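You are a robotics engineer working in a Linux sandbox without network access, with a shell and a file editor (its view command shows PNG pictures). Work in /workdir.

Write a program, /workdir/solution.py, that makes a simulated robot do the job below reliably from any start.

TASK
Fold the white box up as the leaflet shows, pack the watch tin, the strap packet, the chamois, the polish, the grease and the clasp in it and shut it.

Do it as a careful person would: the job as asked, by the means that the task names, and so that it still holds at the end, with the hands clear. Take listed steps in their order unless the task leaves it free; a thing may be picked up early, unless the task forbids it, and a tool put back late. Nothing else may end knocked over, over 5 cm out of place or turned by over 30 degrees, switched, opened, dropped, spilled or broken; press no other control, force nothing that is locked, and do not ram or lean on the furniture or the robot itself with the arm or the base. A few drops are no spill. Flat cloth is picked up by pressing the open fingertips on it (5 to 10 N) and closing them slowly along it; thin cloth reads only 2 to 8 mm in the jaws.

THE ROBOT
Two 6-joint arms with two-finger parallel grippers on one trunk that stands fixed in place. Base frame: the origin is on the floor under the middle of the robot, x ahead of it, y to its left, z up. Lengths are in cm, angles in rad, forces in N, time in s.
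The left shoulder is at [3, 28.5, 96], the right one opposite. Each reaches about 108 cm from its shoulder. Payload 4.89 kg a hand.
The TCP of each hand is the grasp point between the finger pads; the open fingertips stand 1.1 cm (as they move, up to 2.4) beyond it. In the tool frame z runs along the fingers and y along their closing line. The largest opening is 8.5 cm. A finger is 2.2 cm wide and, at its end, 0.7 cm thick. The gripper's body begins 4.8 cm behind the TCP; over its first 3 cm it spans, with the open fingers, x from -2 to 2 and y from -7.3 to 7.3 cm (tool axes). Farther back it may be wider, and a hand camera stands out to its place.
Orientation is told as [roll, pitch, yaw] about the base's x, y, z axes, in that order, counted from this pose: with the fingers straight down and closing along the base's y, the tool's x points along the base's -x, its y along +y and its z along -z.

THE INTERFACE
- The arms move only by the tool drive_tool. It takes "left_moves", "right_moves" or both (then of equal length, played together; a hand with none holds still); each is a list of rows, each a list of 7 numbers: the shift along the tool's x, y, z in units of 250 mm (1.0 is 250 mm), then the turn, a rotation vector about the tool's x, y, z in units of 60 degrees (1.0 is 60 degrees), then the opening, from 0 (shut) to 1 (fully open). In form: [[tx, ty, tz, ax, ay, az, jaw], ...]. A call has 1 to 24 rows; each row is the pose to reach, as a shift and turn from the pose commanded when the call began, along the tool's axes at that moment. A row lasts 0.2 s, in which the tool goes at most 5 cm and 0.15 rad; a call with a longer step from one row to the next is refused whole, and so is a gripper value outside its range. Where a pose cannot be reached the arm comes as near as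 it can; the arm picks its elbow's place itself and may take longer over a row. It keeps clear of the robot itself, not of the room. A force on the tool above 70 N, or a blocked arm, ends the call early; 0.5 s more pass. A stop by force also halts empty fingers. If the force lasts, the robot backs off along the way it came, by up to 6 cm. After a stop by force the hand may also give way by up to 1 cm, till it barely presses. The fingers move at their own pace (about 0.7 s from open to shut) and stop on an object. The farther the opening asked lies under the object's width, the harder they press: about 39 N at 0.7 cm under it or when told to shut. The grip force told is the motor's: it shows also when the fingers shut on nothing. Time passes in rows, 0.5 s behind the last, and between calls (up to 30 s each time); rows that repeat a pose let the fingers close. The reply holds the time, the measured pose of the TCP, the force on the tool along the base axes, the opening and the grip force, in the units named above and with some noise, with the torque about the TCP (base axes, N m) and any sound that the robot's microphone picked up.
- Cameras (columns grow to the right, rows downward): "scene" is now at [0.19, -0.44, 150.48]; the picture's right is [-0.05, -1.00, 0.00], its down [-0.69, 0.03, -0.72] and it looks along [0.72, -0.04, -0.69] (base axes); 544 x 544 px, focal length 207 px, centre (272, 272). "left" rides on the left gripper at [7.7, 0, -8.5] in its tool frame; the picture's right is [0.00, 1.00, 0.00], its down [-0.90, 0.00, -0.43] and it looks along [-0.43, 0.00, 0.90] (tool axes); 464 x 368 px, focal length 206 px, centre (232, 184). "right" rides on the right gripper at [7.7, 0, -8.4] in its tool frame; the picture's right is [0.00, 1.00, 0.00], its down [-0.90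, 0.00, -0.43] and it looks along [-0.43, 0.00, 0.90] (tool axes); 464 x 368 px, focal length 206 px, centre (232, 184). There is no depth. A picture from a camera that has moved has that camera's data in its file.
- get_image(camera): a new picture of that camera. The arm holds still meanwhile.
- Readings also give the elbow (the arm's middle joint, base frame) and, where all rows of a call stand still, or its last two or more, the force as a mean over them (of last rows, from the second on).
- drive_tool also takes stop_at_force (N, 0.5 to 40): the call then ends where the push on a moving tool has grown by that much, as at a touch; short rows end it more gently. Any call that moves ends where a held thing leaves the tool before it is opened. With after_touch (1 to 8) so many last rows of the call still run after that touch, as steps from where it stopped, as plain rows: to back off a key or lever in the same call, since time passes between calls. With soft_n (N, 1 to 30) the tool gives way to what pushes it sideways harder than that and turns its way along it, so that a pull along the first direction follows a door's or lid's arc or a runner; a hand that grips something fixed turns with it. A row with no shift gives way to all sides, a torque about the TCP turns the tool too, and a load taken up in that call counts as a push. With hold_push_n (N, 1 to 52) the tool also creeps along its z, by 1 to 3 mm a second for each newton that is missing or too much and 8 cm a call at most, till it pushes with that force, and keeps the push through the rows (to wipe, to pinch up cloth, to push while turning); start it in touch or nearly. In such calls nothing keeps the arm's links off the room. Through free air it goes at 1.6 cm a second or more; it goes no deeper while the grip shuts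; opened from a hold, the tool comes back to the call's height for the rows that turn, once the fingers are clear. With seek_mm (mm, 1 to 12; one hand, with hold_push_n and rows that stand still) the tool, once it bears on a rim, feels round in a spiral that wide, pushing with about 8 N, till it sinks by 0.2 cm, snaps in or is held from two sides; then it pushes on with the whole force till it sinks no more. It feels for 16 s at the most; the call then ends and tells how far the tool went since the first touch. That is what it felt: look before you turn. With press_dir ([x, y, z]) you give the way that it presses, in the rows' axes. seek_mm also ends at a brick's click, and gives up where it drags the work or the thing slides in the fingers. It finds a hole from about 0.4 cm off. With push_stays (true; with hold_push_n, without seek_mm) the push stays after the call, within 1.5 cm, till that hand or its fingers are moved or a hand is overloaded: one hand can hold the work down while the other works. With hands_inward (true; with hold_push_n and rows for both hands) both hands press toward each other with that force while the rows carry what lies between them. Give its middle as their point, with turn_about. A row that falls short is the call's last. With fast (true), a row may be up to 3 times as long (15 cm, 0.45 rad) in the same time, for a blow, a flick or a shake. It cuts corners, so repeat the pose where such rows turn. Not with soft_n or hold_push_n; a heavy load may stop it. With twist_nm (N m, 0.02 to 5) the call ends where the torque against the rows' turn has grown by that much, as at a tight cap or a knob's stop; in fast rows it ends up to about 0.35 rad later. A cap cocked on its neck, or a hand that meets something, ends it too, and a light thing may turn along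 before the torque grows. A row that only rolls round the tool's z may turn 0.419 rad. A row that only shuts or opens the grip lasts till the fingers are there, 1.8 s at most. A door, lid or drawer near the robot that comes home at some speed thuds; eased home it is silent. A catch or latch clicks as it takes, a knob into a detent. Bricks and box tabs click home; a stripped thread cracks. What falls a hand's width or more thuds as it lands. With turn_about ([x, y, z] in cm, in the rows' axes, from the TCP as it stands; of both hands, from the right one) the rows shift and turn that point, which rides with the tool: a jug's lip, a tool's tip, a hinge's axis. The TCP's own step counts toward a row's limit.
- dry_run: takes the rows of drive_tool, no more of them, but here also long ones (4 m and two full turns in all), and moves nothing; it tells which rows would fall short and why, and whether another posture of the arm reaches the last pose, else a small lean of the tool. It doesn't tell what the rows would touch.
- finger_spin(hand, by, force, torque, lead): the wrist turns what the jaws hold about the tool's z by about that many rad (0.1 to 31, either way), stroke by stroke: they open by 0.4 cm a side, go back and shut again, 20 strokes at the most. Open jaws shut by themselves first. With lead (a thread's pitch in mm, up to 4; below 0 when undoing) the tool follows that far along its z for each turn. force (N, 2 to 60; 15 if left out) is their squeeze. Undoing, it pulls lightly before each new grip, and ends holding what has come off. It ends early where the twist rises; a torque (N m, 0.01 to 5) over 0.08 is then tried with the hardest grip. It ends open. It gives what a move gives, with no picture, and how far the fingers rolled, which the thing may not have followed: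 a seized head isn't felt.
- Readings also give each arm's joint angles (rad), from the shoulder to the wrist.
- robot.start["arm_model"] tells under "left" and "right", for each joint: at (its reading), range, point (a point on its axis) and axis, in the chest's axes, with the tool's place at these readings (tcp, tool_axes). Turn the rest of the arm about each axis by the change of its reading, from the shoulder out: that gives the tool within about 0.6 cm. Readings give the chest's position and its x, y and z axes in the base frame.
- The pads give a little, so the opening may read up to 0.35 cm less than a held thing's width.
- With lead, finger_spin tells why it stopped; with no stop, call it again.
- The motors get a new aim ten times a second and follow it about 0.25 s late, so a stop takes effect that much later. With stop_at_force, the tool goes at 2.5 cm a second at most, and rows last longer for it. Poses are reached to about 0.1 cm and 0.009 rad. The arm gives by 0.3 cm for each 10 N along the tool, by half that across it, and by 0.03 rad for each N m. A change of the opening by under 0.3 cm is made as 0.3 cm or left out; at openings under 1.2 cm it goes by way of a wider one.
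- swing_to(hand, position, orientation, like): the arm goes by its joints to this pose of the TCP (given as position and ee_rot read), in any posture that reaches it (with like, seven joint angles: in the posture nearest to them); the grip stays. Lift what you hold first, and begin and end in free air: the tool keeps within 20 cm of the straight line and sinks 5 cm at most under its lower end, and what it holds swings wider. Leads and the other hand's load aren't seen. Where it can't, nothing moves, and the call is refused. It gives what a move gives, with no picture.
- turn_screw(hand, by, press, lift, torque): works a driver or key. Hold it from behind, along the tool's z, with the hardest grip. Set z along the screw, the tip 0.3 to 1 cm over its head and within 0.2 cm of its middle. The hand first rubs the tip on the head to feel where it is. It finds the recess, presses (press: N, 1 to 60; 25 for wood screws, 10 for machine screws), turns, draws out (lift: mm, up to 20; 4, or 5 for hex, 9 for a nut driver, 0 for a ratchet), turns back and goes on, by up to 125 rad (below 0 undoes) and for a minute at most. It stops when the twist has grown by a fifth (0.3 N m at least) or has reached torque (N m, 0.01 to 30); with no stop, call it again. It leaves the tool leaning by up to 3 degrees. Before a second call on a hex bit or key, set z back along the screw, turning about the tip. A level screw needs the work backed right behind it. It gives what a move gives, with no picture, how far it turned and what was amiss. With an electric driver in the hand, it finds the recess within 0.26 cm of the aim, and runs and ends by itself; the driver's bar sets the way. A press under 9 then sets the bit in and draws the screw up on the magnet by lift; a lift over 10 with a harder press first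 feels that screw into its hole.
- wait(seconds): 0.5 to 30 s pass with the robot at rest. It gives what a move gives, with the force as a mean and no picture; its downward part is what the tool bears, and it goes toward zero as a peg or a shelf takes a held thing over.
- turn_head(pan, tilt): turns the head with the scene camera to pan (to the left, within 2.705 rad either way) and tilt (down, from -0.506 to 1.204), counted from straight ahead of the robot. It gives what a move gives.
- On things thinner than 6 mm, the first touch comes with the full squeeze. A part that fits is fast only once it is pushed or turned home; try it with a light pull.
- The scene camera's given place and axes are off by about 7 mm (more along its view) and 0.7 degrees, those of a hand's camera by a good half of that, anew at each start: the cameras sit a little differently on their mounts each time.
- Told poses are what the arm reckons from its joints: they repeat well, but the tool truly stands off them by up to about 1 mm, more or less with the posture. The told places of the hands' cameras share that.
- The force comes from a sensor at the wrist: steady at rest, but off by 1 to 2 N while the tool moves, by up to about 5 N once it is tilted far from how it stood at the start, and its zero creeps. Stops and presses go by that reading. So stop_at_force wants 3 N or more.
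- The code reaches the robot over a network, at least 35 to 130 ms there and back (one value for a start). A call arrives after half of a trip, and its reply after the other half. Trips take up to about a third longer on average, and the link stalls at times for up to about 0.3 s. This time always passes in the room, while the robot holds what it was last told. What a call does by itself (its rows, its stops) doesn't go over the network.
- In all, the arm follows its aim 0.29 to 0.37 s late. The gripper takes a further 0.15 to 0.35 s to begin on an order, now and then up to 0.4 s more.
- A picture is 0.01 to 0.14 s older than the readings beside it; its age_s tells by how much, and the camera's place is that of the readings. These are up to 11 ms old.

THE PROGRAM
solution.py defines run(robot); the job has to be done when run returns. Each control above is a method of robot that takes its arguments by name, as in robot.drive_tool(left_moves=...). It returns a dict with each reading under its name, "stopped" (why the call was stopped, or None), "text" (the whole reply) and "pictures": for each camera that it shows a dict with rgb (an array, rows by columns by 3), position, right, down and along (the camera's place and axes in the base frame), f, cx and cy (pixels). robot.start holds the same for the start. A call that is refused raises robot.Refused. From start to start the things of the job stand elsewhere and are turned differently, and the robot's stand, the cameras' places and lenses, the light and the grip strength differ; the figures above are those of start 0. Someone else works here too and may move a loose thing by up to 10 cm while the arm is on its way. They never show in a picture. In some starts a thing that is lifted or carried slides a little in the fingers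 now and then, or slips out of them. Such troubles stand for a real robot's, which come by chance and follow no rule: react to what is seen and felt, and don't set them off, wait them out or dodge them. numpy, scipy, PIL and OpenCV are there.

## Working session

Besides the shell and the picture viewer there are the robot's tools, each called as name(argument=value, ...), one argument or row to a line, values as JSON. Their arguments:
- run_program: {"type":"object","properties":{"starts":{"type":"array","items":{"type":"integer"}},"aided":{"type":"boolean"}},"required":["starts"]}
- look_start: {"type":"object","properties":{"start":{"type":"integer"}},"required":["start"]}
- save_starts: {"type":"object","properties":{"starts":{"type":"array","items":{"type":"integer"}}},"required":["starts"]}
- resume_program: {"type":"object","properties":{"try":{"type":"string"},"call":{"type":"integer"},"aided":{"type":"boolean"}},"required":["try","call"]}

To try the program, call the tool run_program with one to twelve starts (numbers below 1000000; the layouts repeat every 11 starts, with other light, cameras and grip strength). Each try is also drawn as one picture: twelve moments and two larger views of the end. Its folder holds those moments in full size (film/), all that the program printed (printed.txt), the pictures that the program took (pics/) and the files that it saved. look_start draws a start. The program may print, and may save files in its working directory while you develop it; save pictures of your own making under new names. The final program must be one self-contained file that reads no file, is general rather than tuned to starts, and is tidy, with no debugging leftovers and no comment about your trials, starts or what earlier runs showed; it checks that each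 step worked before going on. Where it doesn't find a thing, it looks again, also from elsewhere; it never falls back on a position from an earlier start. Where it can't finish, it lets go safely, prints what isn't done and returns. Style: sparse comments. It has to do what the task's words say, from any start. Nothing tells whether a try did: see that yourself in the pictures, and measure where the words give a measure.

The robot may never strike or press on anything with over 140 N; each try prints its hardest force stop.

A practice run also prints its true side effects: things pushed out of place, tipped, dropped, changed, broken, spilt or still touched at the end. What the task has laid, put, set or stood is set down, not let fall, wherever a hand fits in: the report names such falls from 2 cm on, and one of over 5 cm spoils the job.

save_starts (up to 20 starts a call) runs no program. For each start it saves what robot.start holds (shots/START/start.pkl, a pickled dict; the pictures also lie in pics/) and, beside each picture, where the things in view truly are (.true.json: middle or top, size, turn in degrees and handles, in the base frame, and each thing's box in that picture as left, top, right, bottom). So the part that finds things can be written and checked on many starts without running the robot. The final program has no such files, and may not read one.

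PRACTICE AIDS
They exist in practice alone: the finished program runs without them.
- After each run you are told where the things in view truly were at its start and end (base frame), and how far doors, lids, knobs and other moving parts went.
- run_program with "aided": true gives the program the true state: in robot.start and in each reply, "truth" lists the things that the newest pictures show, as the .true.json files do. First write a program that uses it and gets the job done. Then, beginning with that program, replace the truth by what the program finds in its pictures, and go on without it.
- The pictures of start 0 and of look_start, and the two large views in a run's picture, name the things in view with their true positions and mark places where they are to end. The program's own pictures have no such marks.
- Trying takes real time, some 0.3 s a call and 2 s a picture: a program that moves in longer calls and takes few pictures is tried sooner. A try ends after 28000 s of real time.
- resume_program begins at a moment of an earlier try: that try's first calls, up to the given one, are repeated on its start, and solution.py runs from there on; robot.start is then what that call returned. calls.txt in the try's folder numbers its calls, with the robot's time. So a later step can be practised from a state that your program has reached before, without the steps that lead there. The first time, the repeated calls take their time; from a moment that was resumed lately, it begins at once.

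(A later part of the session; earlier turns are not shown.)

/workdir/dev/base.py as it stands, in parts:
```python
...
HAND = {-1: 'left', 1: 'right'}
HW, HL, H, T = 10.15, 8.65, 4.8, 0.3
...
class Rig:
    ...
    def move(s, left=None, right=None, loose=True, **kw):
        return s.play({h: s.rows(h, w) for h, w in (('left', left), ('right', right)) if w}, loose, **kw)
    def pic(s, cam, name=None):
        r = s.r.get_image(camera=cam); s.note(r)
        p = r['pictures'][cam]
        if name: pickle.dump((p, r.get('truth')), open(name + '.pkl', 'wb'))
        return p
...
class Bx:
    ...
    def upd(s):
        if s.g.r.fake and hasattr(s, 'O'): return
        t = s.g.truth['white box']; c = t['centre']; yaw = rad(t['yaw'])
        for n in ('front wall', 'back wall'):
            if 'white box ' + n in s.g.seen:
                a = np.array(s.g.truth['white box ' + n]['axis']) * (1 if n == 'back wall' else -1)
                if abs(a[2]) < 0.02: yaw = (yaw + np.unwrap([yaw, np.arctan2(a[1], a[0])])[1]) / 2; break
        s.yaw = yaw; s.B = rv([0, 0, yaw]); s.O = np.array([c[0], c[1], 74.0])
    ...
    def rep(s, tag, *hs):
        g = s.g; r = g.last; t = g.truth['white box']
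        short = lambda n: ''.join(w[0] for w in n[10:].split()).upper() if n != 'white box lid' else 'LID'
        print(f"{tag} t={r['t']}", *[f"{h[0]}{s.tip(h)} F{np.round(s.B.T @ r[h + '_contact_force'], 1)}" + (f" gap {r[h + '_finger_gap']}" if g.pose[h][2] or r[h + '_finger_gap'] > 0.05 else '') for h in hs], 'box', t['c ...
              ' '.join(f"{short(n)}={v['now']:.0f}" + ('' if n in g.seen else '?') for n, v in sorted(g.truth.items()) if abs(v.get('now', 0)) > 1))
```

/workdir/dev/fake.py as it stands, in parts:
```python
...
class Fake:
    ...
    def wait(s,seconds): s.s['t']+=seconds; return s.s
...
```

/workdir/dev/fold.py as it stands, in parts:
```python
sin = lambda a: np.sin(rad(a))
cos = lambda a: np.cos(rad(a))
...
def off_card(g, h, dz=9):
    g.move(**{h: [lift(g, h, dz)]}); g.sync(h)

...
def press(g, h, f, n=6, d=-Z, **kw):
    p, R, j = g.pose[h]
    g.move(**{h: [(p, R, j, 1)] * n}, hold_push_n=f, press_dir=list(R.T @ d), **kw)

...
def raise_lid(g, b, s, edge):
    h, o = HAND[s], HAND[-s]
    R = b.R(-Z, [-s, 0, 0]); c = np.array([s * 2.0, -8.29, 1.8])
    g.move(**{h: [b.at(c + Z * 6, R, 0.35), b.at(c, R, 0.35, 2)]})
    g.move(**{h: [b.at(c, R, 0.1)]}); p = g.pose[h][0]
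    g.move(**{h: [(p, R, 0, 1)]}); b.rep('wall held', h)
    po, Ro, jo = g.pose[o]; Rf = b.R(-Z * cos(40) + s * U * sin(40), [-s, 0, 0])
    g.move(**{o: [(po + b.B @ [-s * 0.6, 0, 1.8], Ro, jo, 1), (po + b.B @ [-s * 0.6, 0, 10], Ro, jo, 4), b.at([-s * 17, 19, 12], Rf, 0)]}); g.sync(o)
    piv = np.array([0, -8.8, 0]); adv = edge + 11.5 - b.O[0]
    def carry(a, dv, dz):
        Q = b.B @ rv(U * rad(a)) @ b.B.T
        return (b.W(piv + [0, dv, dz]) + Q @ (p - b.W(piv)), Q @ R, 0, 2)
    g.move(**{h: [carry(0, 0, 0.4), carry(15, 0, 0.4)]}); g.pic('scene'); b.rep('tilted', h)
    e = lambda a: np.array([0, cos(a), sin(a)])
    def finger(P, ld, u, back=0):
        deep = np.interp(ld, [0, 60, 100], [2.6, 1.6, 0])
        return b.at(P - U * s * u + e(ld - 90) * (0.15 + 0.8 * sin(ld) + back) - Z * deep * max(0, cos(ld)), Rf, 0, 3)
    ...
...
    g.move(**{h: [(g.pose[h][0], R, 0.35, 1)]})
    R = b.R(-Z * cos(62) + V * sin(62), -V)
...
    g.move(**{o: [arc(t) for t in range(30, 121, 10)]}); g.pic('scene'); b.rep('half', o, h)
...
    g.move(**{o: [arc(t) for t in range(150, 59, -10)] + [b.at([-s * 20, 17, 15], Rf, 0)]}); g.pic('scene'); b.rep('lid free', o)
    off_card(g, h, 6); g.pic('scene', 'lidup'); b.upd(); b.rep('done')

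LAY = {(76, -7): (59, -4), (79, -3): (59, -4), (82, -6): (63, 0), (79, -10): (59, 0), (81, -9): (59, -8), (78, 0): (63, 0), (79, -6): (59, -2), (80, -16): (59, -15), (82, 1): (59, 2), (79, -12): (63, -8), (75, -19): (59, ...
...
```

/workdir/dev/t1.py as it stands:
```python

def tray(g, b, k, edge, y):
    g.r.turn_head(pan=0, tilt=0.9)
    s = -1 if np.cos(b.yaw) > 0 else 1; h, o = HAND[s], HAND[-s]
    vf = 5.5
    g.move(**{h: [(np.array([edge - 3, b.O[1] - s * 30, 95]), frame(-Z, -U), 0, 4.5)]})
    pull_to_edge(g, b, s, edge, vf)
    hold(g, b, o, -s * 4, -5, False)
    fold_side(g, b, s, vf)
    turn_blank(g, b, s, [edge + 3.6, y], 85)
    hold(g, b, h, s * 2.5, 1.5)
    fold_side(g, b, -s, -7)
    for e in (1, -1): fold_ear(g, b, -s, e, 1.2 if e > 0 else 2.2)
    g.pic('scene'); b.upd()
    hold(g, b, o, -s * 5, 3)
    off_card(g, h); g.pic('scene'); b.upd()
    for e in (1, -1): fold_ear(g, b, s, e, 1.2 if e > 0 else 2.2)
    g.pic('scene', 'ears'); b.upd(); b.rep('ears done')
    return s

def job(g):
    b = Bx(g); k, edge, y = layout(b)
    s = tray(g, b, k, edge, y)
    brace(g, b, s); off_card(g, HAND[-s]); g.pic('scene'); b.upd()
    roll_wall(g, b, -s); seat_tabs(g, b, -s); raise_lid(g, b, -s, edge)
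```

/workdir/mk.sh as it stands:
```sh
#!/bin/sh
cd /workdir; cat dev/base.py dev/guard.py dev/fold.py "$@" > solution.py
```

```bash
cd /workdir; tail -8 runs/029_start1/calls.txt; python3 - <<'E'
s=open('dev/fold.py').read()
s=s.replace("""    off_card(g, h, 6); g.pic('scene', 'lidup'); b.upd(); b.rep('done')
""","""    bend_flap(g, b, -s)
    off_card(g, h, 6); g.pic('scene', 'lidup'); b.upd(); b.rep('done')

ev = lambda a: np.array([0, cos(a), sin(a)])
def lid_pt(bw, ld, r, d=0, u=0): return U * u + V * HL + Z * 0.15 + 4.8 * ev(bw) + r * ev(bw + ld) + d * ev(bw + ld + 90)

def bend_flap(g, b, s, bw=44, ld=34):
    h = HAND[s]
    def at(phi, back=0, jaw=0.14, step=2):
        f = ev(bw + ld + phi); z = -(f + s * U) / 2 ** 0.5; R = b.R(z, s * U - f)
        return b.at(lid_pt(bw, ld, 16.25, u=s * 5) + f * 2.0 - z * back, R, jaw, step)
    g.move(**{h: [(g.pose[h][0] + Z * 4, None, 0.8, 4), at(0, 9, 0.8, 4), at(0, 0, 0.8)]})
    g.move(**{h: [at(0, jaw=0.1)] * 4}); g.pic('scene'); b.rep('flap held', h)
    g.move(**{h: [at(a, jaw=0.1) for a in range(10, 121, 10)]}); g.pic('scene', 'flap'); b.rep('flap bent', h)
    g.move(**{h: [at(a, jaw=0.1) for a in range(110, 59, -10)] + [at(60, jaw=0.35)] * 3 + [at(60, 8, 0.35, 3)]}); g.pic('scene'); b.rep('flap free', h)

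def turn_wings_in(g, b, bw0=44, ld0=34, al=25):
    def at(s, bw, ld, phi, back=0, jaw=0, step=2, dz=0):
        up = ev(bw + ld); w = s * U * cos(phi) + ev(bw + ld + 90) * sin(phi)
        z = -up * cos(al) - w * sin(al)
        return b.at(lid_pt(bw, ld, 10.3, u=s * 9.7) + w * 2.4 - z * back + Z * dz, b.R(z, w), jaw, step)
    def both(f): g.move(**{HAND[s]: f(s) for s in (-1, 1)})
    def side(s):
        p, R, j, _ = at(s, bw0, ld0, 0, 0, 0.8)
        return (p + b.B @ [s * 10, -6, 6], R, j, 4.5)
    both(lambda s: [(np.r_[g.pose[HAND[s]][0][:2], max(g.pose[HAND[s]][0][2], 93)], None, 0.8, 4.5), side(s)])
    both(lambda s: [(at(s, bw0, ld0, 0, 0, 0.8)[0] + b.B @ [s * 7, 0, 2], None, 0.8, 3), at(s, bw0, ld0, 0, 0, 0.8)])
    both(lambda s: [at(s, bw0, ld0, 0, jaw=0.1)] * 4)
    both(lambda s: [at(s, bw0, ld0, 0)] * 3); g.pic('scene'); b.rep('wings held', 'left', 'right')
    both(lambda s: [at(s, bw0 + 0.3 * a, ld0 - 0.1 * a, a) for a in np.linspace(8, 98, 13)]); g.pic('scene', 'w1'); b.rep('wings bent', 'left', 'right')
    both(lambda s: [at(s, bw, ld, 98, dz=dz, step=1) for bw, ld, dz in ((80, 22, -0.1), (90, 20, -0.3), (93, 22, -0.4))]); g.pic('scene'); b.rep('back up', 'left', 'right')
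    both(lambda s: [at(s, 93, ld, 98, dz=-0.4, step=1) for ld in (30, 40, 50)]); g.pic('scene', 'w2'); b.rep('wings in', 'left', 'right')
    both(lambda s: [at(s, 93, 50, 93, dz=-0.2)] + [at(s, 93, 50, 93, dz=-0.2, jaw=0.2)] * 4)
    both(lambda s: [at(s, 93, 50, 93, 9, 0.2, dz=0.5), (at(s, 93, 50, 93, 10, 0.2)[0] + b.B @ [s * 8, 0, 8], None, 0.2, 4)])
    g.pic('scene', 'w3'); b.upd(); b.rep('wings free')

def tuck_flap(g, b, s):
    h, o = HAND[s], HAND[-s]
    R = b.R(-Z * cos(35) + s * U * sin(35), [-s, 0, 0])
    back = lambda dv, z, step: b.at([-s * 1, HL + 0.95 + dv, z], R, 0, step)
    g.move(**{o: [b.at([-s * 20, 8, 16], R, 0), back(4, 12, 4), back(2.5, 3.5, 3), back(0, 3.5, 0.6)]}); g.pic('scene'); b.rep('backed', o)
    def pair(ld, phi, up=0, step=0.8, gap=5.5):
        f = ev(90 + ld + phi); N = lid_pt(90, ld, 16.25) + f * 2.7 + ev(ld + phi) * 0.15
        rs = np.linspace(8, 15, 141); E = np.array([lid_pt(90, ld, r, -0.35) for r in rs])
        E = E[np.abs(np.linalg.norm(E - N, axis=1) - gap).argmin()]; y = (E - N) / gap
        return b.at((E + N) / 2 + U * s * 2.5 + Z * up, b.R([0, y[2], -y[1]], [s, 0, 0]), gap / 8.5, step)
    g.move(**{h: [pair(50, 55, 5, 4), pair(50, 55, 0.5, 2)]})
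    for seq in (((56, 60), (62, 75)), ((66, 90), (70, 102)), ((75, 104), (79, 103))):
        g.move(**{h: [pair(*a) for a in seq]}); g.pic('scene'); b.rep(f'tuck {seq[-1]}', h, o)
    p, R, j = g.pose[h]
    g.move(**{h: [(p + b.B @ [0, -0.6, 0.2], R, j, 1), (p + b.B @ [0, -0.6, 5], R, 0, 2)]}); g.pic('scene'); b.rep('tucked', h, o)
    R = b.R(-Z, [s, 0, 0])
    g.move(**{h: [b.at([s * 2.5, -5, 11], R, 0), b.at([s * 2.5, -5, 8], R, 0, 1), b.at([s * 2.5, -5.2, 5.5], R, 0, 0.5)]})
    press(g, h, 15); g.pic('scene'); b.rep('pressed', h, o)
    off_card(g, h, 8); g.pic('scene'); b.rep('released')
    g.move(**{o: [back(2, 3.5, 1), back(4, 14, 4)]}); g.wait(3); g.pic('scene', 'end'); g.pic(h, 'end2'); b.rep('end')
""")
open('dev/fold.py','w').write(s)
s=open('dev/t1.py').read()
s=s.replace("raise_lid(g, b, -s, edge)\n","raise_lid(g, b, -s, edge)\n    turn_wings_in(g, b); tuck_flap(g, b, 1)\n"); open('dev/t1.py','w').write(s)
s=open('dev/fold.py').read()
s=s.replace("adv = edge + 11.5 - b.O[0]","adv = min(70.5, edge + 11.5) - b.O[0]"); open('dev/fold.py','w').write(s)
E
cat > dev/t3.py <<'E'

def job(g):
    g.pic('scene'); b = Bx(g)
    p, R, j = g.pose['right']; g.pose['right'] = (p - Z * 0.6, R, 0)
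    bend_flap(g, b, -1); off_card(g, 'right', 6); g.pic('scene'); b.upd()
    turn_wings_in(g, b); tuck_flap(g, b, 1)
E
./mk.sh dev/t1.py; python3 dev/fake.py 1 9 10 | grep "^==\|guard\|ABORT\|Error\|^t "; ./mk.sh dev/t3.py
```

```text
110 206.2 s drive_tool
111 206.3 s get_image
112 208.7 s drive_tool
113 208.8 s get_image
114 213.0 s drive_tool
115 213.1 s get_image
116 214.2 s drive_tool
117 214.3 s get_image
== start 1
ABORT guard: left row 12 unreachable 2.4 q=[ 0.29  1.32  0.3   1.39  1.26 -3.05]
t 252.6 calls 100
== start 9
ABORT guard: left row 11 unreachable 6.7 q=[ 0.32  1.51  0.03  1.22  1.21 -2.97]
t 252.6 calls 100
== start 10
ABORT guard: left row 8 unreachable 12.4 q=[ 0.17  1.54  0.04  1.72  0.88 -1.36]
t 175.3 calls 69
```

```bash
cd /workdir; ls; cat mk.sh; cat dev/base.py
```

```text
dev
mk.sh
pics
runs
shots
solution.py
start0
tmp
#!/bin/sh
cd /workdir; cat dev/base.py dev/guard.py dev/fold.py "$@" > solution.py
import numpy as np, cv2, pickle, json
from scipy.spatial.transform import Rotation as Rot
np.set_printoptions(suppress=True, precision=2, linewidth=200)
R0 = np.diag([-1.0, 1.0, -1.0])
rad = np.radians
def rpy2R(e): return Rot.from_euler('xyz', e).as_matrix() @ R0
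def rv(v): return Rot.from_rotvec(np.asarray(v, float)).as_matrix()
def frame(z, x):
    z = np.array(z, float); z /= np.linalg.norm(z)
    x = np.array(x, float); x -= z * (x @ z); x /= np.linalg.norm(x)
    return np.column_stack([x, np.cross(z, x), z])
def reach(jaw):
    y = 3.7 - 4.27 * (1 - jaw)
    return 1.1 + np.sqrt(5.75 ** 2 - y * y) - 4.4
HAND = {-1: 'left', 1: 'right'}
HW, HL, H, T = 10.15, 8.65, 4.8, 0.3

class Abort(Exception): pass

class Rig:
    def __init__(s, robot):
        s.r = robot; s.last = robot.start; s.pose = {}; s.pressed = {}; s.heard = ''; s.truth = {}; s.note(robot.start)
        if 'white box' not in s.truth: s.pic('scene')
        for h in ('left', 'right'):
            s.sync(h, min(1, s.last[h + '_finger_gap'] / 8.5))
    def note(s, r):
        s.seen = [t['name'] for t in r.get('truth', [])]
        for t in r.get('truth', []): s.truth[t['name']] = t
    def meas(s, h): return np.array(s.last[h + '_position'], float), rpy2R(s.last[h + '_ee_rot'])
    def sync(s, h, jaw=None):
        s.pose[h] = (*s.meas(h), s.pose[h][2] if jaw is None else jaw)
    def play(s, paths, loose=False, **kw):
        n = max(len(p) for p in paths.values()); i = 0
        paths = {h: list(p) + [p[-1]] * (n - len(p)) for h, p in paths.items()}
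        while i < n:
            args = {}
            for h, p in paths.items():
                p = p[i:i + 24]
                p0, Q, _ = s.pose[h]
                args[h + '_moves'] = [list(map(float, [*(Q.T @ (a - p0) / 25), *(Rot.from_matrix(Q.T @ R).as_rotvec() / (np.pi / 3)), j])) for a, R, j in p]
                s.pose[h] = p[-1]
            s.last = s.r.drive_tool(**args, **kw); s.note(s.last)
            known = ('t:', 'left', 'right', 'chest', 'head', 'stopped in row', 'stops so far')
            extra = [l for l in s.last['text'].split('\n') if l and (not l.startswith(known) or 'short' in l)]
            if extra: print('TEXT', extra); s.heard += ' '.join(extra)
            why = s.last['stopped']
            if why:
                for h in paths: s.sync(h)
                if 'left the tool' in why and loose:
                    k = i + int(why.split()[3]) - 1; print('(left the tool)')
                    return s.move(**{h: [(a, R, j, 4.5) for a, R, j in p[k:]] for h, p in paths.items()}, loose=True, **kw)
                if 'as was asked' not in why: raise Abort(why[:200])
                break
            if 'hold_push_n' in kw:
                for h in paths:
                    s.sync(h); p, R, j = s.pose[h]; f = R.T @ s.last[h + '_contact_force']
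                    s.pose[h] = (p - R @ (f * [0.015, 0.015, 0.03]), R, j)
                    s.pressed[h] = p
            bad = [h for h in paths if np.linalg.norm(s.pose[h][0] - s.meas(h)[0]) > 2.5 or Rot.from_matrix(s.pose[h][1].T @ s.meas(h)[1]).magnitude() > 0.08]
            if bad: raise Abort(f'SHORT {bad} {[s.meas(h)[0] - s.pose[h][0] for h in bad]}')
            i += 24
        return s.last
    def rows(s, h, ways):
        out = []; p0, Q, j0 = s.pose[h]
        for p, R, j, step in ways:
            R = Q if R is None else R; j = j0 if j is None else j; p = np.array(p, float)
            w = Rot.from_matrix(R @ Q.T).as_rotvec()
            n = max(1, int(np.ceil(max(np.linalg.norm(p - p0) / step, np.linalg.norm(w) / 0.14) - 1e-6)))
            out += [(p0 + (p - p0) * k / n, rv(w * k / n) @ Q, j) for k in range(1, n + 1)]
            p0, Q, j0 = p, R, j
        return out
    def move(s, left=None, right=None, loose=True, **kw):
        return s.play({h: s.rows(h, w) for h, w in (('left', left), ('right', right)) if w}, loose, **kw)
    def pic(s, cam, name=None):
        r = s.r.get_image(camera=cam); s.note(r)
        p = r['pictures'][cam]
        if name: pickle.dump((p, r.get('truth')), open(name + '.pkl', 'wb'))
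        return p
    def wait(s, t): s.last = s.r.wait(seconds=t); s.note(s.last)

class Bx:
    def __init__(s, g):
        s.g = g; s.upd()
    def upd(s):
        if s.g.r.fake and hasattr(s, 'O'): return
        t = s.g.truth['white box']; c = t['centre']; yaw = rad(t['yaw'])
        for n in ('front wall', 'back wall'):
            if 'white box ' + n in s.g.seen:
                a = np.array(s.g.truth['white box ' + n]['axis']) * (1 if n == 'back wall' else -1)
                if abs(a[2]) < 0.02: yaw = (yaw + np.unwrap([yaw, np.arctan2(a[1], a[0])])[1]) / 2; break
        s.yaw = yaw; s.B = rv([0, 0, yaw]); s.O = np.array([c[0], c[1], 74.0])
    def R(s, z, x): return s.B @ frame(z, x)
    def W(s, p): return s.O + s.B @ np.array(p, float)
    def at(s, p, R, jaw=0, step=4.5, off=(0, 0)):
        return (s.W(p) - R @ [off[0], off[1], reach(jaw)], R, jaw, step)
    def tip(s, h):
        p, R = s.g.meas(h)
        return s.B.T @ (p + R[:, 2] * reach(s.g.pose[h][2]) - s.O)
    def rep(s, tag, *hs):
        g = s.g; r = g.last; t = g.truth['white box']
        short = lambda n: ''.join(w[0] for w in n[10:].split()).upper() if n != 'white box lid' else 'LID'
        print(f"{tag} t={r['t']}", *[f"{h[0]}{s.tip(h)} F{np.round(s.B.T @ r[h + '_contact_force'], 1)}" + (f" gap {r[h + '_finger_gap']}" if g.pose[h][2] or r[h + '_finger_gap'] > 0.05 else '') for h in hs], 'box', t['centre'], t['yaw'], t['tilt'] or '',
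              ' '.join(f"{short(n)}={v['now']:.0f}" + ('' if n in g.seen else '?') for n, v in sorted(g.truth.items()) if abs(v.get('now', 0)) > 1))
```

```bash
cd /workdir; cat dev/fold.py; cat dev/t1.py dev/t3.py
```

```text
sin = lambda a: np.sin(rad(a))
cos = lambda a: np.cos(rad(a))
U, V, Z = np.eye(3)
def lift(g, h, dz=8, jaw=None):
    p, R, j = g.pose[h]
    return (p + [0, 0, dz], R, j if jaw is None else jaw, 4.5)
def setbox(g, b, O, yaw):
    if g.r.fake: b.O, b.B, b.yaw = np.array(O, float), rv([0, 0, yaw]), yaw

def hold_R(h, tilt=15, turn=0):
    k = 1 if h == 'left' else -1
    return rv([0, 0, turn]) @ frame([0, -k * sin(tilt), -cos(tilt)], [0, k, 0])
def holder(b, h, u, v, dz=0.5):
    R = hold_R(h, turn=(b.yaw + np.pi / 4) % (np.pi / 2) - np.pi / 4); z = T + 0.2
    return [b.at([u, v, 9], R), b.at([u, v, z + 0.6], R, step=3), b.at([u, v, z - dz], R, step=0.5)]

def pull_to_edge(g, b, s, edge, vf):
    h = HAND[-s]; R = hold_R(h)
    c = [0, 1, 0.5]
    g.move(**{h: [b.at(np.add(c, [0, 0, 9]), R), b.at(np.add(c, [0, 0, 1]), R), b.at(c, R, step=0.4)]})
    for k in range(3):
        d = np.array([edge - 3.6 - b.W([s * 15.05, vf, 0])[0], 0, 0])
        if abs(d[0]) < 0.7: break
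        p = g.pose[h][0]
        g.move(**{h: [(p, R, 0, 1)] * 3 + [(p + d * 1.08, R, 0, 0.8)]}, hold_push_n=8)
        setbox(g, b, b.O + d, b.yaw); g.pic('scene'); b.upd(); b.rep('pulled', h)
    off_card(g, h, 2)

def side_pt(s, a, r, v): return [s * (HW + r * cos(a) + 0.15 * sin(a)), v, 0.15 + r * sin(a) - 0.15 * cos(a)]

def off_card(g, h, dz=9):
    g.move(**{h: [lift(g, h, dz)]}); g.sync(h)

def fold_side(g, b, s, v, top=172):
    h = HAND[s]; off = (-1.1, 0)
    def at(a, step):
        t = np.clip((150 - a) * 0.6, 0, 30); R = b.R([-s * sin(t), 0, -cos(t)], [s, 0, 0])
        return b.at(side_pt(s, a, np.interp(a, [60, 110], [3.7, 4.2]), np.interp(a, [50, 120], [v, 1.5])), R, off=off, step=step)
    R = at(0, 1)[1]
    w = [b.at([s * 17, v, 9], R, off=off), b.at([s * 17, v, 1], R, off=off)]
    w += [b.at([s * 16.5, v, -1.5], R, off=off, step=1.5), b.at([s * 15.3, v, -2], R, off=off, step=1), b.at([s * 14.2, v, -1], R, off=off, step=1)]
    w += [at(a, 1.4) for a in np.arange(0, 131, 10)] + [at(a, 1) for a in np.linspace(135, top, 7)]
    g.move(**{h: w}); b.rep('side top', h)
    g.move(**{h: [at(a, 1.4) for a in (160, 150, 140, 130, 120, 110, 100, 93, 86, 79, 72, 60)] + [b.at([s * 14.5, 1.5, 9], R)]})
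    g.pic('scene'); b.rep('side free')

def ang(g, name, default):
    return default if g.r.fake else g.truth['white box ' + name]['now']

def turn_blank(g, b, s, goal, a):
    h, o = HAND[s], HAND[-s]
    up = np.array([s * cos(a), 0, sin(a)]); R = b.R(-up, -V); root = np.array([s * HW, 4, 0.15])
    g.move(**{h: [b.at(root + up * 9, R, 0.4), b.at(root + up * 2.0, R, 0.4, step=2)]})
    p = b.at(root + up * 2.0, R, 0.4)[0]
    g.move(**{h: [(p, R, 0, 1)]}); b.rep('pinch', h)
    g.move(**{o: [lift(g, o, 10), (b.O + [-3, s * 30, 14], None, 0, 4.5)]}); g.sync(o)
    dy = (-np.pi / 2 - b.yaw + np.pi) % (2 * np.pi) - np.pi
    rows = []; n = 20; rel = b.B.T @ (p - b.O)
    for k in range(n + 2):
        f = np.clip(k / n, 0, 1); Q = rv([0, 0, dy * f]); O = b.O + (np.r_[goal, 74.0] - b.O) * min(1, f * 1.5)
        rows.append((O + Q @ b.B @ rel + Z * (0.25 if k <= n else 0), Q @ R, 0))
    g.play({h: rows}); setbox(g, b, O, -np.pi / 2)
    p, R, _ = g.pose[h]
    g.move(**{h: [(p, R, 0.3, 1)]})
    g.move(**{h: [(p - R[:, 2] * 7, R, 0.3, 3)]})
    g.pic('scene'); b.upd(); b.rep('turned')

def hold(g, b, h, u, v, high=True):
    w = holder(b, h, u, v, -0.1)
    g.move(**{h: w if high else w[1:]})
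    p, R, j = g.pose[h]
    g.move(**{h: [(p, R, 0, 1)] * 5}, hold_push_n=26, push_stays=True)
    b.rep('held', h)

def fold_ear(g, b, s, e, gap, a0=-50):
    h = HAND[s]
    out = U * s; al = V * e
    R = b.R(-Z, -V)
    root = np.array([s * (HW + 0.3), e * 8.2, 2.0])
    def pt(a, r=3.6, gap=0):
        d = al * cos(a) - out * sin(a); n = out * cos(a) + al * sin(a)
        return root + d * r + n * (0.15 + gap) + out * (3.8 + 0.38 * np.clip(3 * cos(a), -1, 1)) + al * 1.1 * np.clip(3 * sin(a), -1, 1)
    j = 0.8
    w = [b.at(pt(a0, gap=1.5) + Z * 7, R, j), b.at(pt(a0, gap=1.5), R, j)] + [b.at(pt(a), R, j, step=1.8) for a in np.linspace(a0, 135, 12)]
    c = np.array([s * (HW + 0.15 - gap / 2), e * 5.2, 2.0])
    w += [b.at(c + out * 0.5, R, 0.62, step=1)] + [b.at(c, R, gap / 8.5, step=1)] * 4
    g.move(**{h: w}); b.rep('ear top', h)
    c2 = c + out * 0.3
    g.move(**{h: [b.at(c2, R, 0.45, step=1)] * 2 + [b.at(c2 + Z * 7, R, 0.45, step=2)]})

def dirv(a): return np.array([0, -cos(a), sin(a)])
FH = np.array([0, -HL, 0.15])
def wall_pt(al, be, r, t1=75):
    return FH + 4.8 * dirv(al) + 0.72 * dirv(al + min(be, t1)) + r * dirv(al + be) - 0.15 * dirv(al + be + 90)

def brace(g, b, s, lean=20):
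    h = HAND[s]; R = b.R(-Z * cos(lean) - V * sin(lean), -V); j = 7 / 8.5; u = s * (HW + 0.3 - 3.5); off = (-1.1, 0)
    at = lambda du, z, step: b.at([u + s * du, 5.5, z], R, j, step, off)
    g.move(**{h: [at(1.8, 9, 4.5), at(1.8, 1.2, 2), at(0, 1.0, 0.6), at(0, 0.4, 0.3)]})
    p = g.pose[h][0]
    g.move(**{h: [(p, R, j, 1)] * 6}, hold_push_n=35, push_stays=True, press_dir=list(R.T @ -Z))
    b.rep('braced', h)

def roll_wall(g, b, s):
    h = HAND[s]
    def spread(I, psi, tilt, gap=8.5, step=1.0, pitch=0, out=None):
        d = np.array([s * cos(psi), sin(psi), 0]); y = d * cos(tilt) - Z * sin(tilt)
        x = np.array([s * sin(psi), -cos(psi), 0]); z = -Z * cos(tilt) - d * sin(tilt)
        R = b.R(z * cos(pitch) - x * sin(pitch), x * cos(pitch) + z * sin(pitch))
        I = np.array(I, float)
        if out is not None: I[0] = s * (HW + 0.15 + out) - y[0] * (gap + 0.38) + s * 1.1 * abs(sin(psi))
        return b.at(I + y * (gap / 2 + 0.38), R, gap / 8.5, step)
    def front(al, be, r, tilt): return wall_pt(al, be, r) - 1.15 * V + Z * 0.38 * sin(tilt)
    def tilt_for(z): return np.degrees(np.arcsin(np.clip((z - 3.4) / 8.9, 0.1, 0.62)))
    u = s * 6.6; o = HAND[-s]
    w = [spread([u, -22.5, 9], 0, 0, step=4.5, pitch=30), spread([u, -22.5, -2], 0, 0, step=3, pitch=30), spread([u, -19.2, -1.9], 0, 0, pitch=30)]
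    for a in range(0, 81, 8):
        f = a / 80; I = front(a, 0, 3.3, 0) - Z * 0.55 * (1 - f); I[0] = u
        w.append(spread(I, 38 * f, 36 * f, step=1.6, pitch=30 - 15 * f))
    I = front(90, 0, 3.0, 36); I[0] = u
    w.append(spread(I, 38, 36, pitch=15))
    g.move(**{h: w}); g.pic('scene'); g.pic(h, 'a80'); b.rep('wall 90', h, o)
    w = [spread(I, 38, 36, out=0, step=0.4, pitch=15)]
    g.move(**{h: w}); g.pic('scene'); g.pic(h, 'a84'); b.rep('side in', h, o)
    for bs in ((10, 20, 30), (40, 50, 60), (70, 80, 90)):
        w = []
        for be in bs:
            I = front(90, be, np.interp(be, [0, 30, 60, 90], [3.0, 3.8, 4.3, 5.2]), 25); t = tilt_for(I[2])
            w.append(spread(I, np.interp(be, [0, 60], [38, 0]), t, out=0, step=0.4, pitch=np.interp(be, [0, 60], [15, 0])))
        g.move(**{h: w}); g.pic('scene'); b.rep(f'roll {be}', h, o)
    b.upd()
    I[0] = s * (HW + 0.05 - 8.88 * cos(t)); I = I + [0, 0.2, -0.35]
    w = [spread(I, 0, t, step=0.3), spread(I, 0, -6)] + [spread(I, psi, -6) for psi in (-30, -60, -90)] + [spread(I, -90, 15)]
    g.move(**{h: w}); g.pic('scene'); b.rep('turned', h)
    u = I[0]
    def pair(be, r=3.4, step=0.4, t1=75):
        P = wall_pt(90, be, r, t1); P[0] = u
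        N = np.array([u, -HL - 0.2, min(3.3, P[2] - max(0, 160 - be) * 0.015)])
        d = P - N; L = np.linalg.norm(d)
        return spread(P + d / L * 0.38, -90, np.degrees(np.arcsin(d[2] / L)), L, step)
    for bs in ((95, 95, 95, 100, 110, 120), (135, 150), (160,), (170,), (180,)):
        w = [pair(be, t1=np.interp(be, [140, 170], [75, 65]), r=np.interp(be, [120, 170], [3.5, 3.2])) for be in bs]
        g.move(**{h: w + w[-1:] * 2}); g.pic('scene'); b.rep(f'roll {bs[-1]}', h)
    p, R, j = g.pose[h]
    g.move(**{h: [(p, R, 0.09, 0.3)] * 5}); g.pic('scene'); b.rep('pinch', h)

def press(g, h, f, n=6, d=-Z, **kw):
    p, R, j = g.pose[h]
    g.move(**{h: [(p, R, j, 1)] * n}, hold_push_n=f, press_dir=list(R.T @ d), **kw)

def seat_tabs(g, b, s):
    h = HAND[s]; c = b.tip(h); j = 0.09
    R = b.R(-Z * cos(55) - s * U * sin(55), -s * U)
    g.move(**{h: [b.at([c[0] - s * 1.5, c[1], 3.3], R, j, 0.3)]})
    g.heard = ''
    for f in (30, 42, 52):
        press(g, h, f, 9 if f == 30 else 6); g.pic('scene'); b.rep(f'push {f}', h)
        if 'click' in g.heard: break
    g.move(**{h: [b.at([0, c[1], 3.6], R, 0.25, 0.6)]})
    g.move(**{h: [lift(g, h, 6)]}); g.sync(h)
    if 'click' not in g.heard:
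        R = b.R(-Z, -V)
        g.move(**{h: [b.at([0, -8.0, 9], R, 0), b.at([0, -8.0, 5.6], R, 0, 1)]})
        for f in (35, 52):
            press(g, h, f); g.pic('scene'); b.rep(f'tip push {f}', h)
            if 'click' in g.heard: break
        off_card(g, h, 5)
    g.pic('scene'); b.upd(); b.rep('seated')

def raise_lid(g, b, s, edge):
    h, o = HAND[s], HAND[-s]
    R = b.R(-Z, [-s, 0, 0]); c = np.array([s * 2.0, -8.29, 1.8])
    g.move(**{h: [b.at(c + Z * 6, R, 0.35), b.at(c, R, 0.35, 2)]})
    g.move(**{h: [b.at(c, R, 0.1)]}); p = g.pose[h][0]
    g.move(**{h: [(p, R, 0, 1)]}); b.rep('wall held', h)
    po, Ro, jo = g.pose[o]; Rf = b.R(-Z * cos(40) + s * U * sin(40), [-s, 0, 0])
    g.move(**{o: [(po + b.B @ [-s * 0.6, 0, 1.8], Ro, jo, 1), (po + b.B @ [-s * 0.6, 0, 10], Ro, jo, 4), b.at([-s * 17, 19, 12], Rf, 0)]}); g.sync(o)
    piv = np.array([0, -8.8, 0]); adv = min(70.5, edge + 11.5) - b.O[0]
    def carry(a, dv, dz):
        Q = b.B @ rv(U * rad(a)) @ b.B.T
        return (b.W(piv + [0, dv, dz]) + Q @ (p - b.W(piv)), Q @ R, 0, 2)
    g.move(**{h: [carry(0, 0, 0.4), carry(15, 0, 0.4)]}); g.pic('scene'); b.rep('tilted', h)
    e = lambda a: np.array([0, cos(a), sin(a)])
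    def finger(P, ld, u, back=0):
        deep = np.interp(ld, [0, 60, 100], [2.6, 1.6, 0])
        return b.at(P - U * s * u + e(ld - 90) * (0.15 + 0.8 * sin(ld) + back) - Z * deep * max(0, cos(ld)), Rf, 0, 3)
    P = piv + Z * 0.4 + 30.25 * e(15)
    g.move(**{o: [finger(P, 15, 16.5, 1.5), finger(P, 15, 12.3, 1.5)]}); g.pic('scene'); b.rep('behind', o)
    rows = {h: [], o: []}
    for f in np.linspace(0, 1, 22)[1:]:
        a = 15 * (1 - f); tot = 100 * f; dv = adv * f
        P = piv + [0, dv, 0.4] + 17.45 * e(a) + 4.8 * e(a + tot * 0.72) + 8 * e(a + tot)
        rows[h].append(carry(a, dv, 0.4)); rows[o].append(finger(P, a + tot, 12.3 - f))
    g.move(**rows); g.pic('scene', 'lid1'); b.rep('lid up', h, o)
    g.move(**{h: [carry(0, adv, 0)]})
    setbox(g, b, b.O + b.B @ [0, adv, 0], b.yaw); g.pic('scene'); b.upd()
    def arc(tot, r=None):
        P = V * HL + Z * 0.15 + 4.8 * e(min(90, tot * 0.7)) + (r or np.interp(tot, [40, 160], [11.5, 9.5])) * e(tot)
        return finger(P, tot, 11.5)
    g.move(**{o: [arc(t, 8) for t in range(90, 29, -10)] + [arc(22)]}); g.pic('scene'); b.rep('relaxed', h, o)
    g.move(**{h: [(g.pose[h][0], R, 0.35, 1)]})
    R = b.R(-Z * cos(62) + V * sin(62), -V)
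    g.move(**{h: [lift(g, h, 7), b.at([-s * 2, -8.1, 9], R, 0), b.at([-s * 2, -8.1, 5.6], R, 0, 1.5, off=(1.1, 0))]})
    press(g, h, 30, 7, push_stays=True); g.pic('scene'); b.rep('top held', h)
    g.move(**{o: [arc(t) for t in range(30, 121, 10)]}); g.pic('scene'); b.rep('half', o, h)
    g.move(**{o: [arc(t) for t in range(130, 161, 10)]}); g.pic('scene', 'lid2'); b.rep('pre-closed', o, h)
    g.move(**{o: [arc(t) for t in range(150, 59, -10)] + [b.at([-s * 20, 17, 15], Rf, 0)]}); g.pic('scene'); b.rep('lid free', o)
    bend_flap(g, b, -s)
    off_card(g, h, 6); g.pic('scene', 'lidup'); b.upd(); b.rep('done')

ev = lambda a: np.array([0, cos(a), sin(a)])
def lid_pt(bw, ld, r, d=0, u=0): return U * u + V * HL + Z * 0.15 + 4.8 * ev(bw) + r * ev(bw + ld) + d * ev(bw + ld + 90)

def bend_flap(g, b, s, bw=44, ld=34):
    h = HAND[s]
    def at(phi, back=0, jaw=0.14, step=2):
        f = ev(bw + ld + phi); z = -(f + s * U) / 2 ** 0.5; R = b.R(z, s * U - f)
        return b.at(lid_pt(bw, ld, 16.25, u=s * 5) + f * 2.0 - z * back, R, jaw, step)
    g.move(**{h: [(g.pose[h][0] + Z * 4, None, 0.8, 4), at(0, 9, 0.8, 4), at(0, 0, 0.8)]})
    g.move(**{h: [at(0, jaw=0.1)] * 4}); g.pic('scene'); b.rep('flap held', h)
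    g.move(**{h: [at(a, jaw=0.1) for a in range(10, 121, 10)]}); g.pic('scene', 'flap'); b.rep('flap bent', h)
    g.move(**{h: [at(a, jaw=0.1) for a in range(110, 59, -10)] + [at(60, jaw=0.35)] * 3 + [at(60, 8, 0.35, 3)]}); g.pic('scene'); b.rep('flap free', h)

def turn_wings_in(g, b, bw0=44, ld0=34, al=25):
    def at(s, bw, ld, phi, back=0, jaw=0, step=2, dz=0):
        up = ev(bw + ld); w = s * U * cos(phi) + ev(bw + ld + 90) * sin(phi)
        z = -up * cos(al) - w * sin(al)
        return b.at(lid_pt(bw, ld, 10.3, u=s * 9.7) + w * 2.4 - z * back + Z * dz, b.R(z, w), jaw, step)
    def both(f): g.move(**{HAND[s]: f(s) for s in (-1, 1)})
    def side(s):
        p, R, j, _ = at(s, bw0, ld0, 0, 0, 0.8)
        return (p + b.B @ [s * 10, -6, 6], R, j, 4.5)
    both(lambda s: [(np.r_[g.pose[HAND[s]][0][:2], max(g.pose[HAND[s]][0][2], 93)], None, 0.8, 4.5), side(s)])
    both(lambda s: [(at(s, bw0, ld0, 0, 0, 0.8)[0] + b.B @ [s * 7, 0, 2], None, 0.8, 3), at(s, bw0, ld0, 0, 0, 0.8)])
    both(lambda s: [at(s, bw0, ld0, 0, jaw=0.1)] * 4)
    both(lambda s: [at(s, bw0, ld0, 0)] * 3); g.pic('scene'); b.rep('wings held', 'left', 'right')
    both(lambda s: [at(s, bw0 + 0.3 * a, ld0 - 0.1 * a, a) for a in np.linspace(8, 98, 13)]); g.pic('scene', 'w1'); b.rep('wings bent', 'left', 'right')
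    both(lambda s: [at(s, bw, ld, 98, dz=dz, step=1) for bw, ld, dz in ((80, 22, -0.1), (90, 20, -0.3), (93, 22, -0.4))]); g.pic('scene'); b.rep('back up', 'left', 'right')
    both(lambda s: [at(s, 93, ld, 98, dz=-0.4, step=1) for ld in (30, 40, 50)]); g.pic('scene', 'w2'); b.rep('wings in', 'left', 'right')
    both(lambda s: [at(s, 93, 50, 93, dz=-0.2)] + [at(s, 93, 50, 93, dz=-0.2, jaw=0.2)] * 4)
    both(lambda s: [at(s, 93, 50, 93, 9, 0.2, dz=0.5), (at(s, 93, 50, 93, 10, 0.2)[0] + b.B @ [s * 8, 0, 8], None, 0.2, 4)])
    g.pic('scene', 'w3'); b.upd(); b.rep('wings free')

def tuck_flap(g, b, s):
    h, o = HAND[s], HAND[-s]
    R = b.R(-Z * cos(35) + s * U * sin(35), [-s, 0, 0])
    back = lambda dv, z, step: b.at([-s * 1, HL + 0.95 + dv, z], R, 0, step)
    g.move(**{o: [b.at([-s * 20, 8, 16], R, 0), back(4, 12, 4), back(2.5, 3.5, 3), back(0, 3.5, 0.6)]}); g.pic('scene'); b.rep('backed', o)
    def pair(ld, phi, up=0, step=0.8, gap=5.5):
        f = ev(90 + ld + phi); N = lid_pt(90, ld, 16.25) + f * 2.7 + ev(ld + phi) * 0.15
        rs = np.linspace(8, 15, 141); E = np.array([lid_pt(90, ld, r, -0.35) for r in rs])
        E = E[np.abs(np.linalg.norm(E - N, axis=1) - gap).argmin()]; y = (E - N) / gap
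        return b.at((E + N) / 2 + U * s * 2.5 + Z * up, b.R([0, y[2], -y[1]], [s, 0, 0]), gap / 8.5, step)
    g.move(**{h: [pair(50, 55, 5, 4), pair(50, 55, 0.5, 2)]})
    for seq in (((56, 60), (62, 75)), ((66, 90), (70, 102)), ((75, 104), (79, 103))):
        g.move(**{h: [pair(*a) for a in seq]}); g.pic('scene'); b.rep(f'tuck {seq[-1]}', h, o)
    p, R, j = g.pose[h]
    g.move(**{h: [(p + b.B @ [0, -0.6, 0.2], R, j, 1), (p + b.B @ [0, -0.6, 5], R, 0, 2)]}); g.pic('scene'); b.rep('tucked', h, o)
    R = b.R(-Z, [s, 0, 0])
    g.move(**{h: [b.at([s * 2.5, -5, 11], R, 0), b.at([s * 2.5, -5, 8], R, 0, 1), b.at([s * 2.5, -5.2, 5.5], R, 0, 0.5)]})
    press(g, h, 15); g.pic('scene'); b.rep('pressed', h, o)
    off_card(g, h, 8); g.pic('scene'); b.rep('released')
    g.move(**{o: [back(2, 3.5, 1), back(4, 14, 4)]}); g.wait(3); g.pic('scene', 'end'); g.pic(h, 'end2'); b.rep('end')

LAY = {(76, -7): (59, -4), (79, -3): (59, -4), (82, -6): (63, 0), (79, -10): (59, 0), (81, -9): (59, -8), (78, 0): (63, 0), (79, -6): (59, -2), (80, -16): (59, -15), (82, 1): (59, 2), (79, -12): (63, -8), (75, -19): (59, -15)}
def layout(b):
    k = min(LAY, key=lambda k: np.hypot(*(b.O[:2] - k)))
    return list(LAY).index(k), *LAY[k]
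def run(robot):
    try: job(Rig(Guard(robot)))
    except Abort as e: print('ABORT', e)

def tray(g, b, k, edge, y):
    g.r.turn_head(pan=0, tilt=0.9)
    s = -1 if np.cos(b.yaw) > 0 else 1; h, o = HAND[s], HAND[-s]
    vf = 5.5
    g.move(**{h: [(np.array([edge - 3, b.O[1] - s * 30, 95]), frame(-Z, -U), 0, 4.5)]})
    pull_to_edge(g, b, s, edge, vf)
    hold(g, b, o, -s * 4, -5, False)
    fold_side(g, b, s, vf)
    turn_blank(g, b, s, [edge + 3.6, y], 85)
    hold(g, b, h, s * 2.5, 1.5)
    fold_side(g, b, -s, -7)
    for e in (1, -1): fold_ear(g, b, -s, e, 1.2 if e > 0 else 2.2)
    g.pic('scene'); b.upd()
    hold(g, b, o, -s * 5, 3)
    off_card(g, h); g.pic('scene'); b.upd()
    for e in (1, -1): fold_ear(g, b, s, e, 1.2 if e > 0 else 2.2)
    g.pic('scene', 'ears'); b.upd(); b.rep('ears done')
    return s

def job(g):
    b = Bx(g); k, edge, y = layout(b)
    s = tray(g, b, k, edge, y)
    brace(g, b, s); off_card(g, HAND[-s]); g.pic('scene'); b.upd()
    roll_wall(g, b, -s); seat_tabs(g, b, -s); raise_lid(g, b, -s, edge)
    turn_wings_in(g, b); tuck_flap(g, b, 1)

def job(g):
    g.pic('scene'); b = Bx(g)
    p, R, j = g.pose['right']; g.pose['right'] = (p - Z * 0.6, R, 0)
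    bend_flap(g, b, -1); off_card(g, 'right', 6); g.pic('scene'); b.upd()
    turn_wings_in(g, b); tuck_flap(g, b, 1)
```

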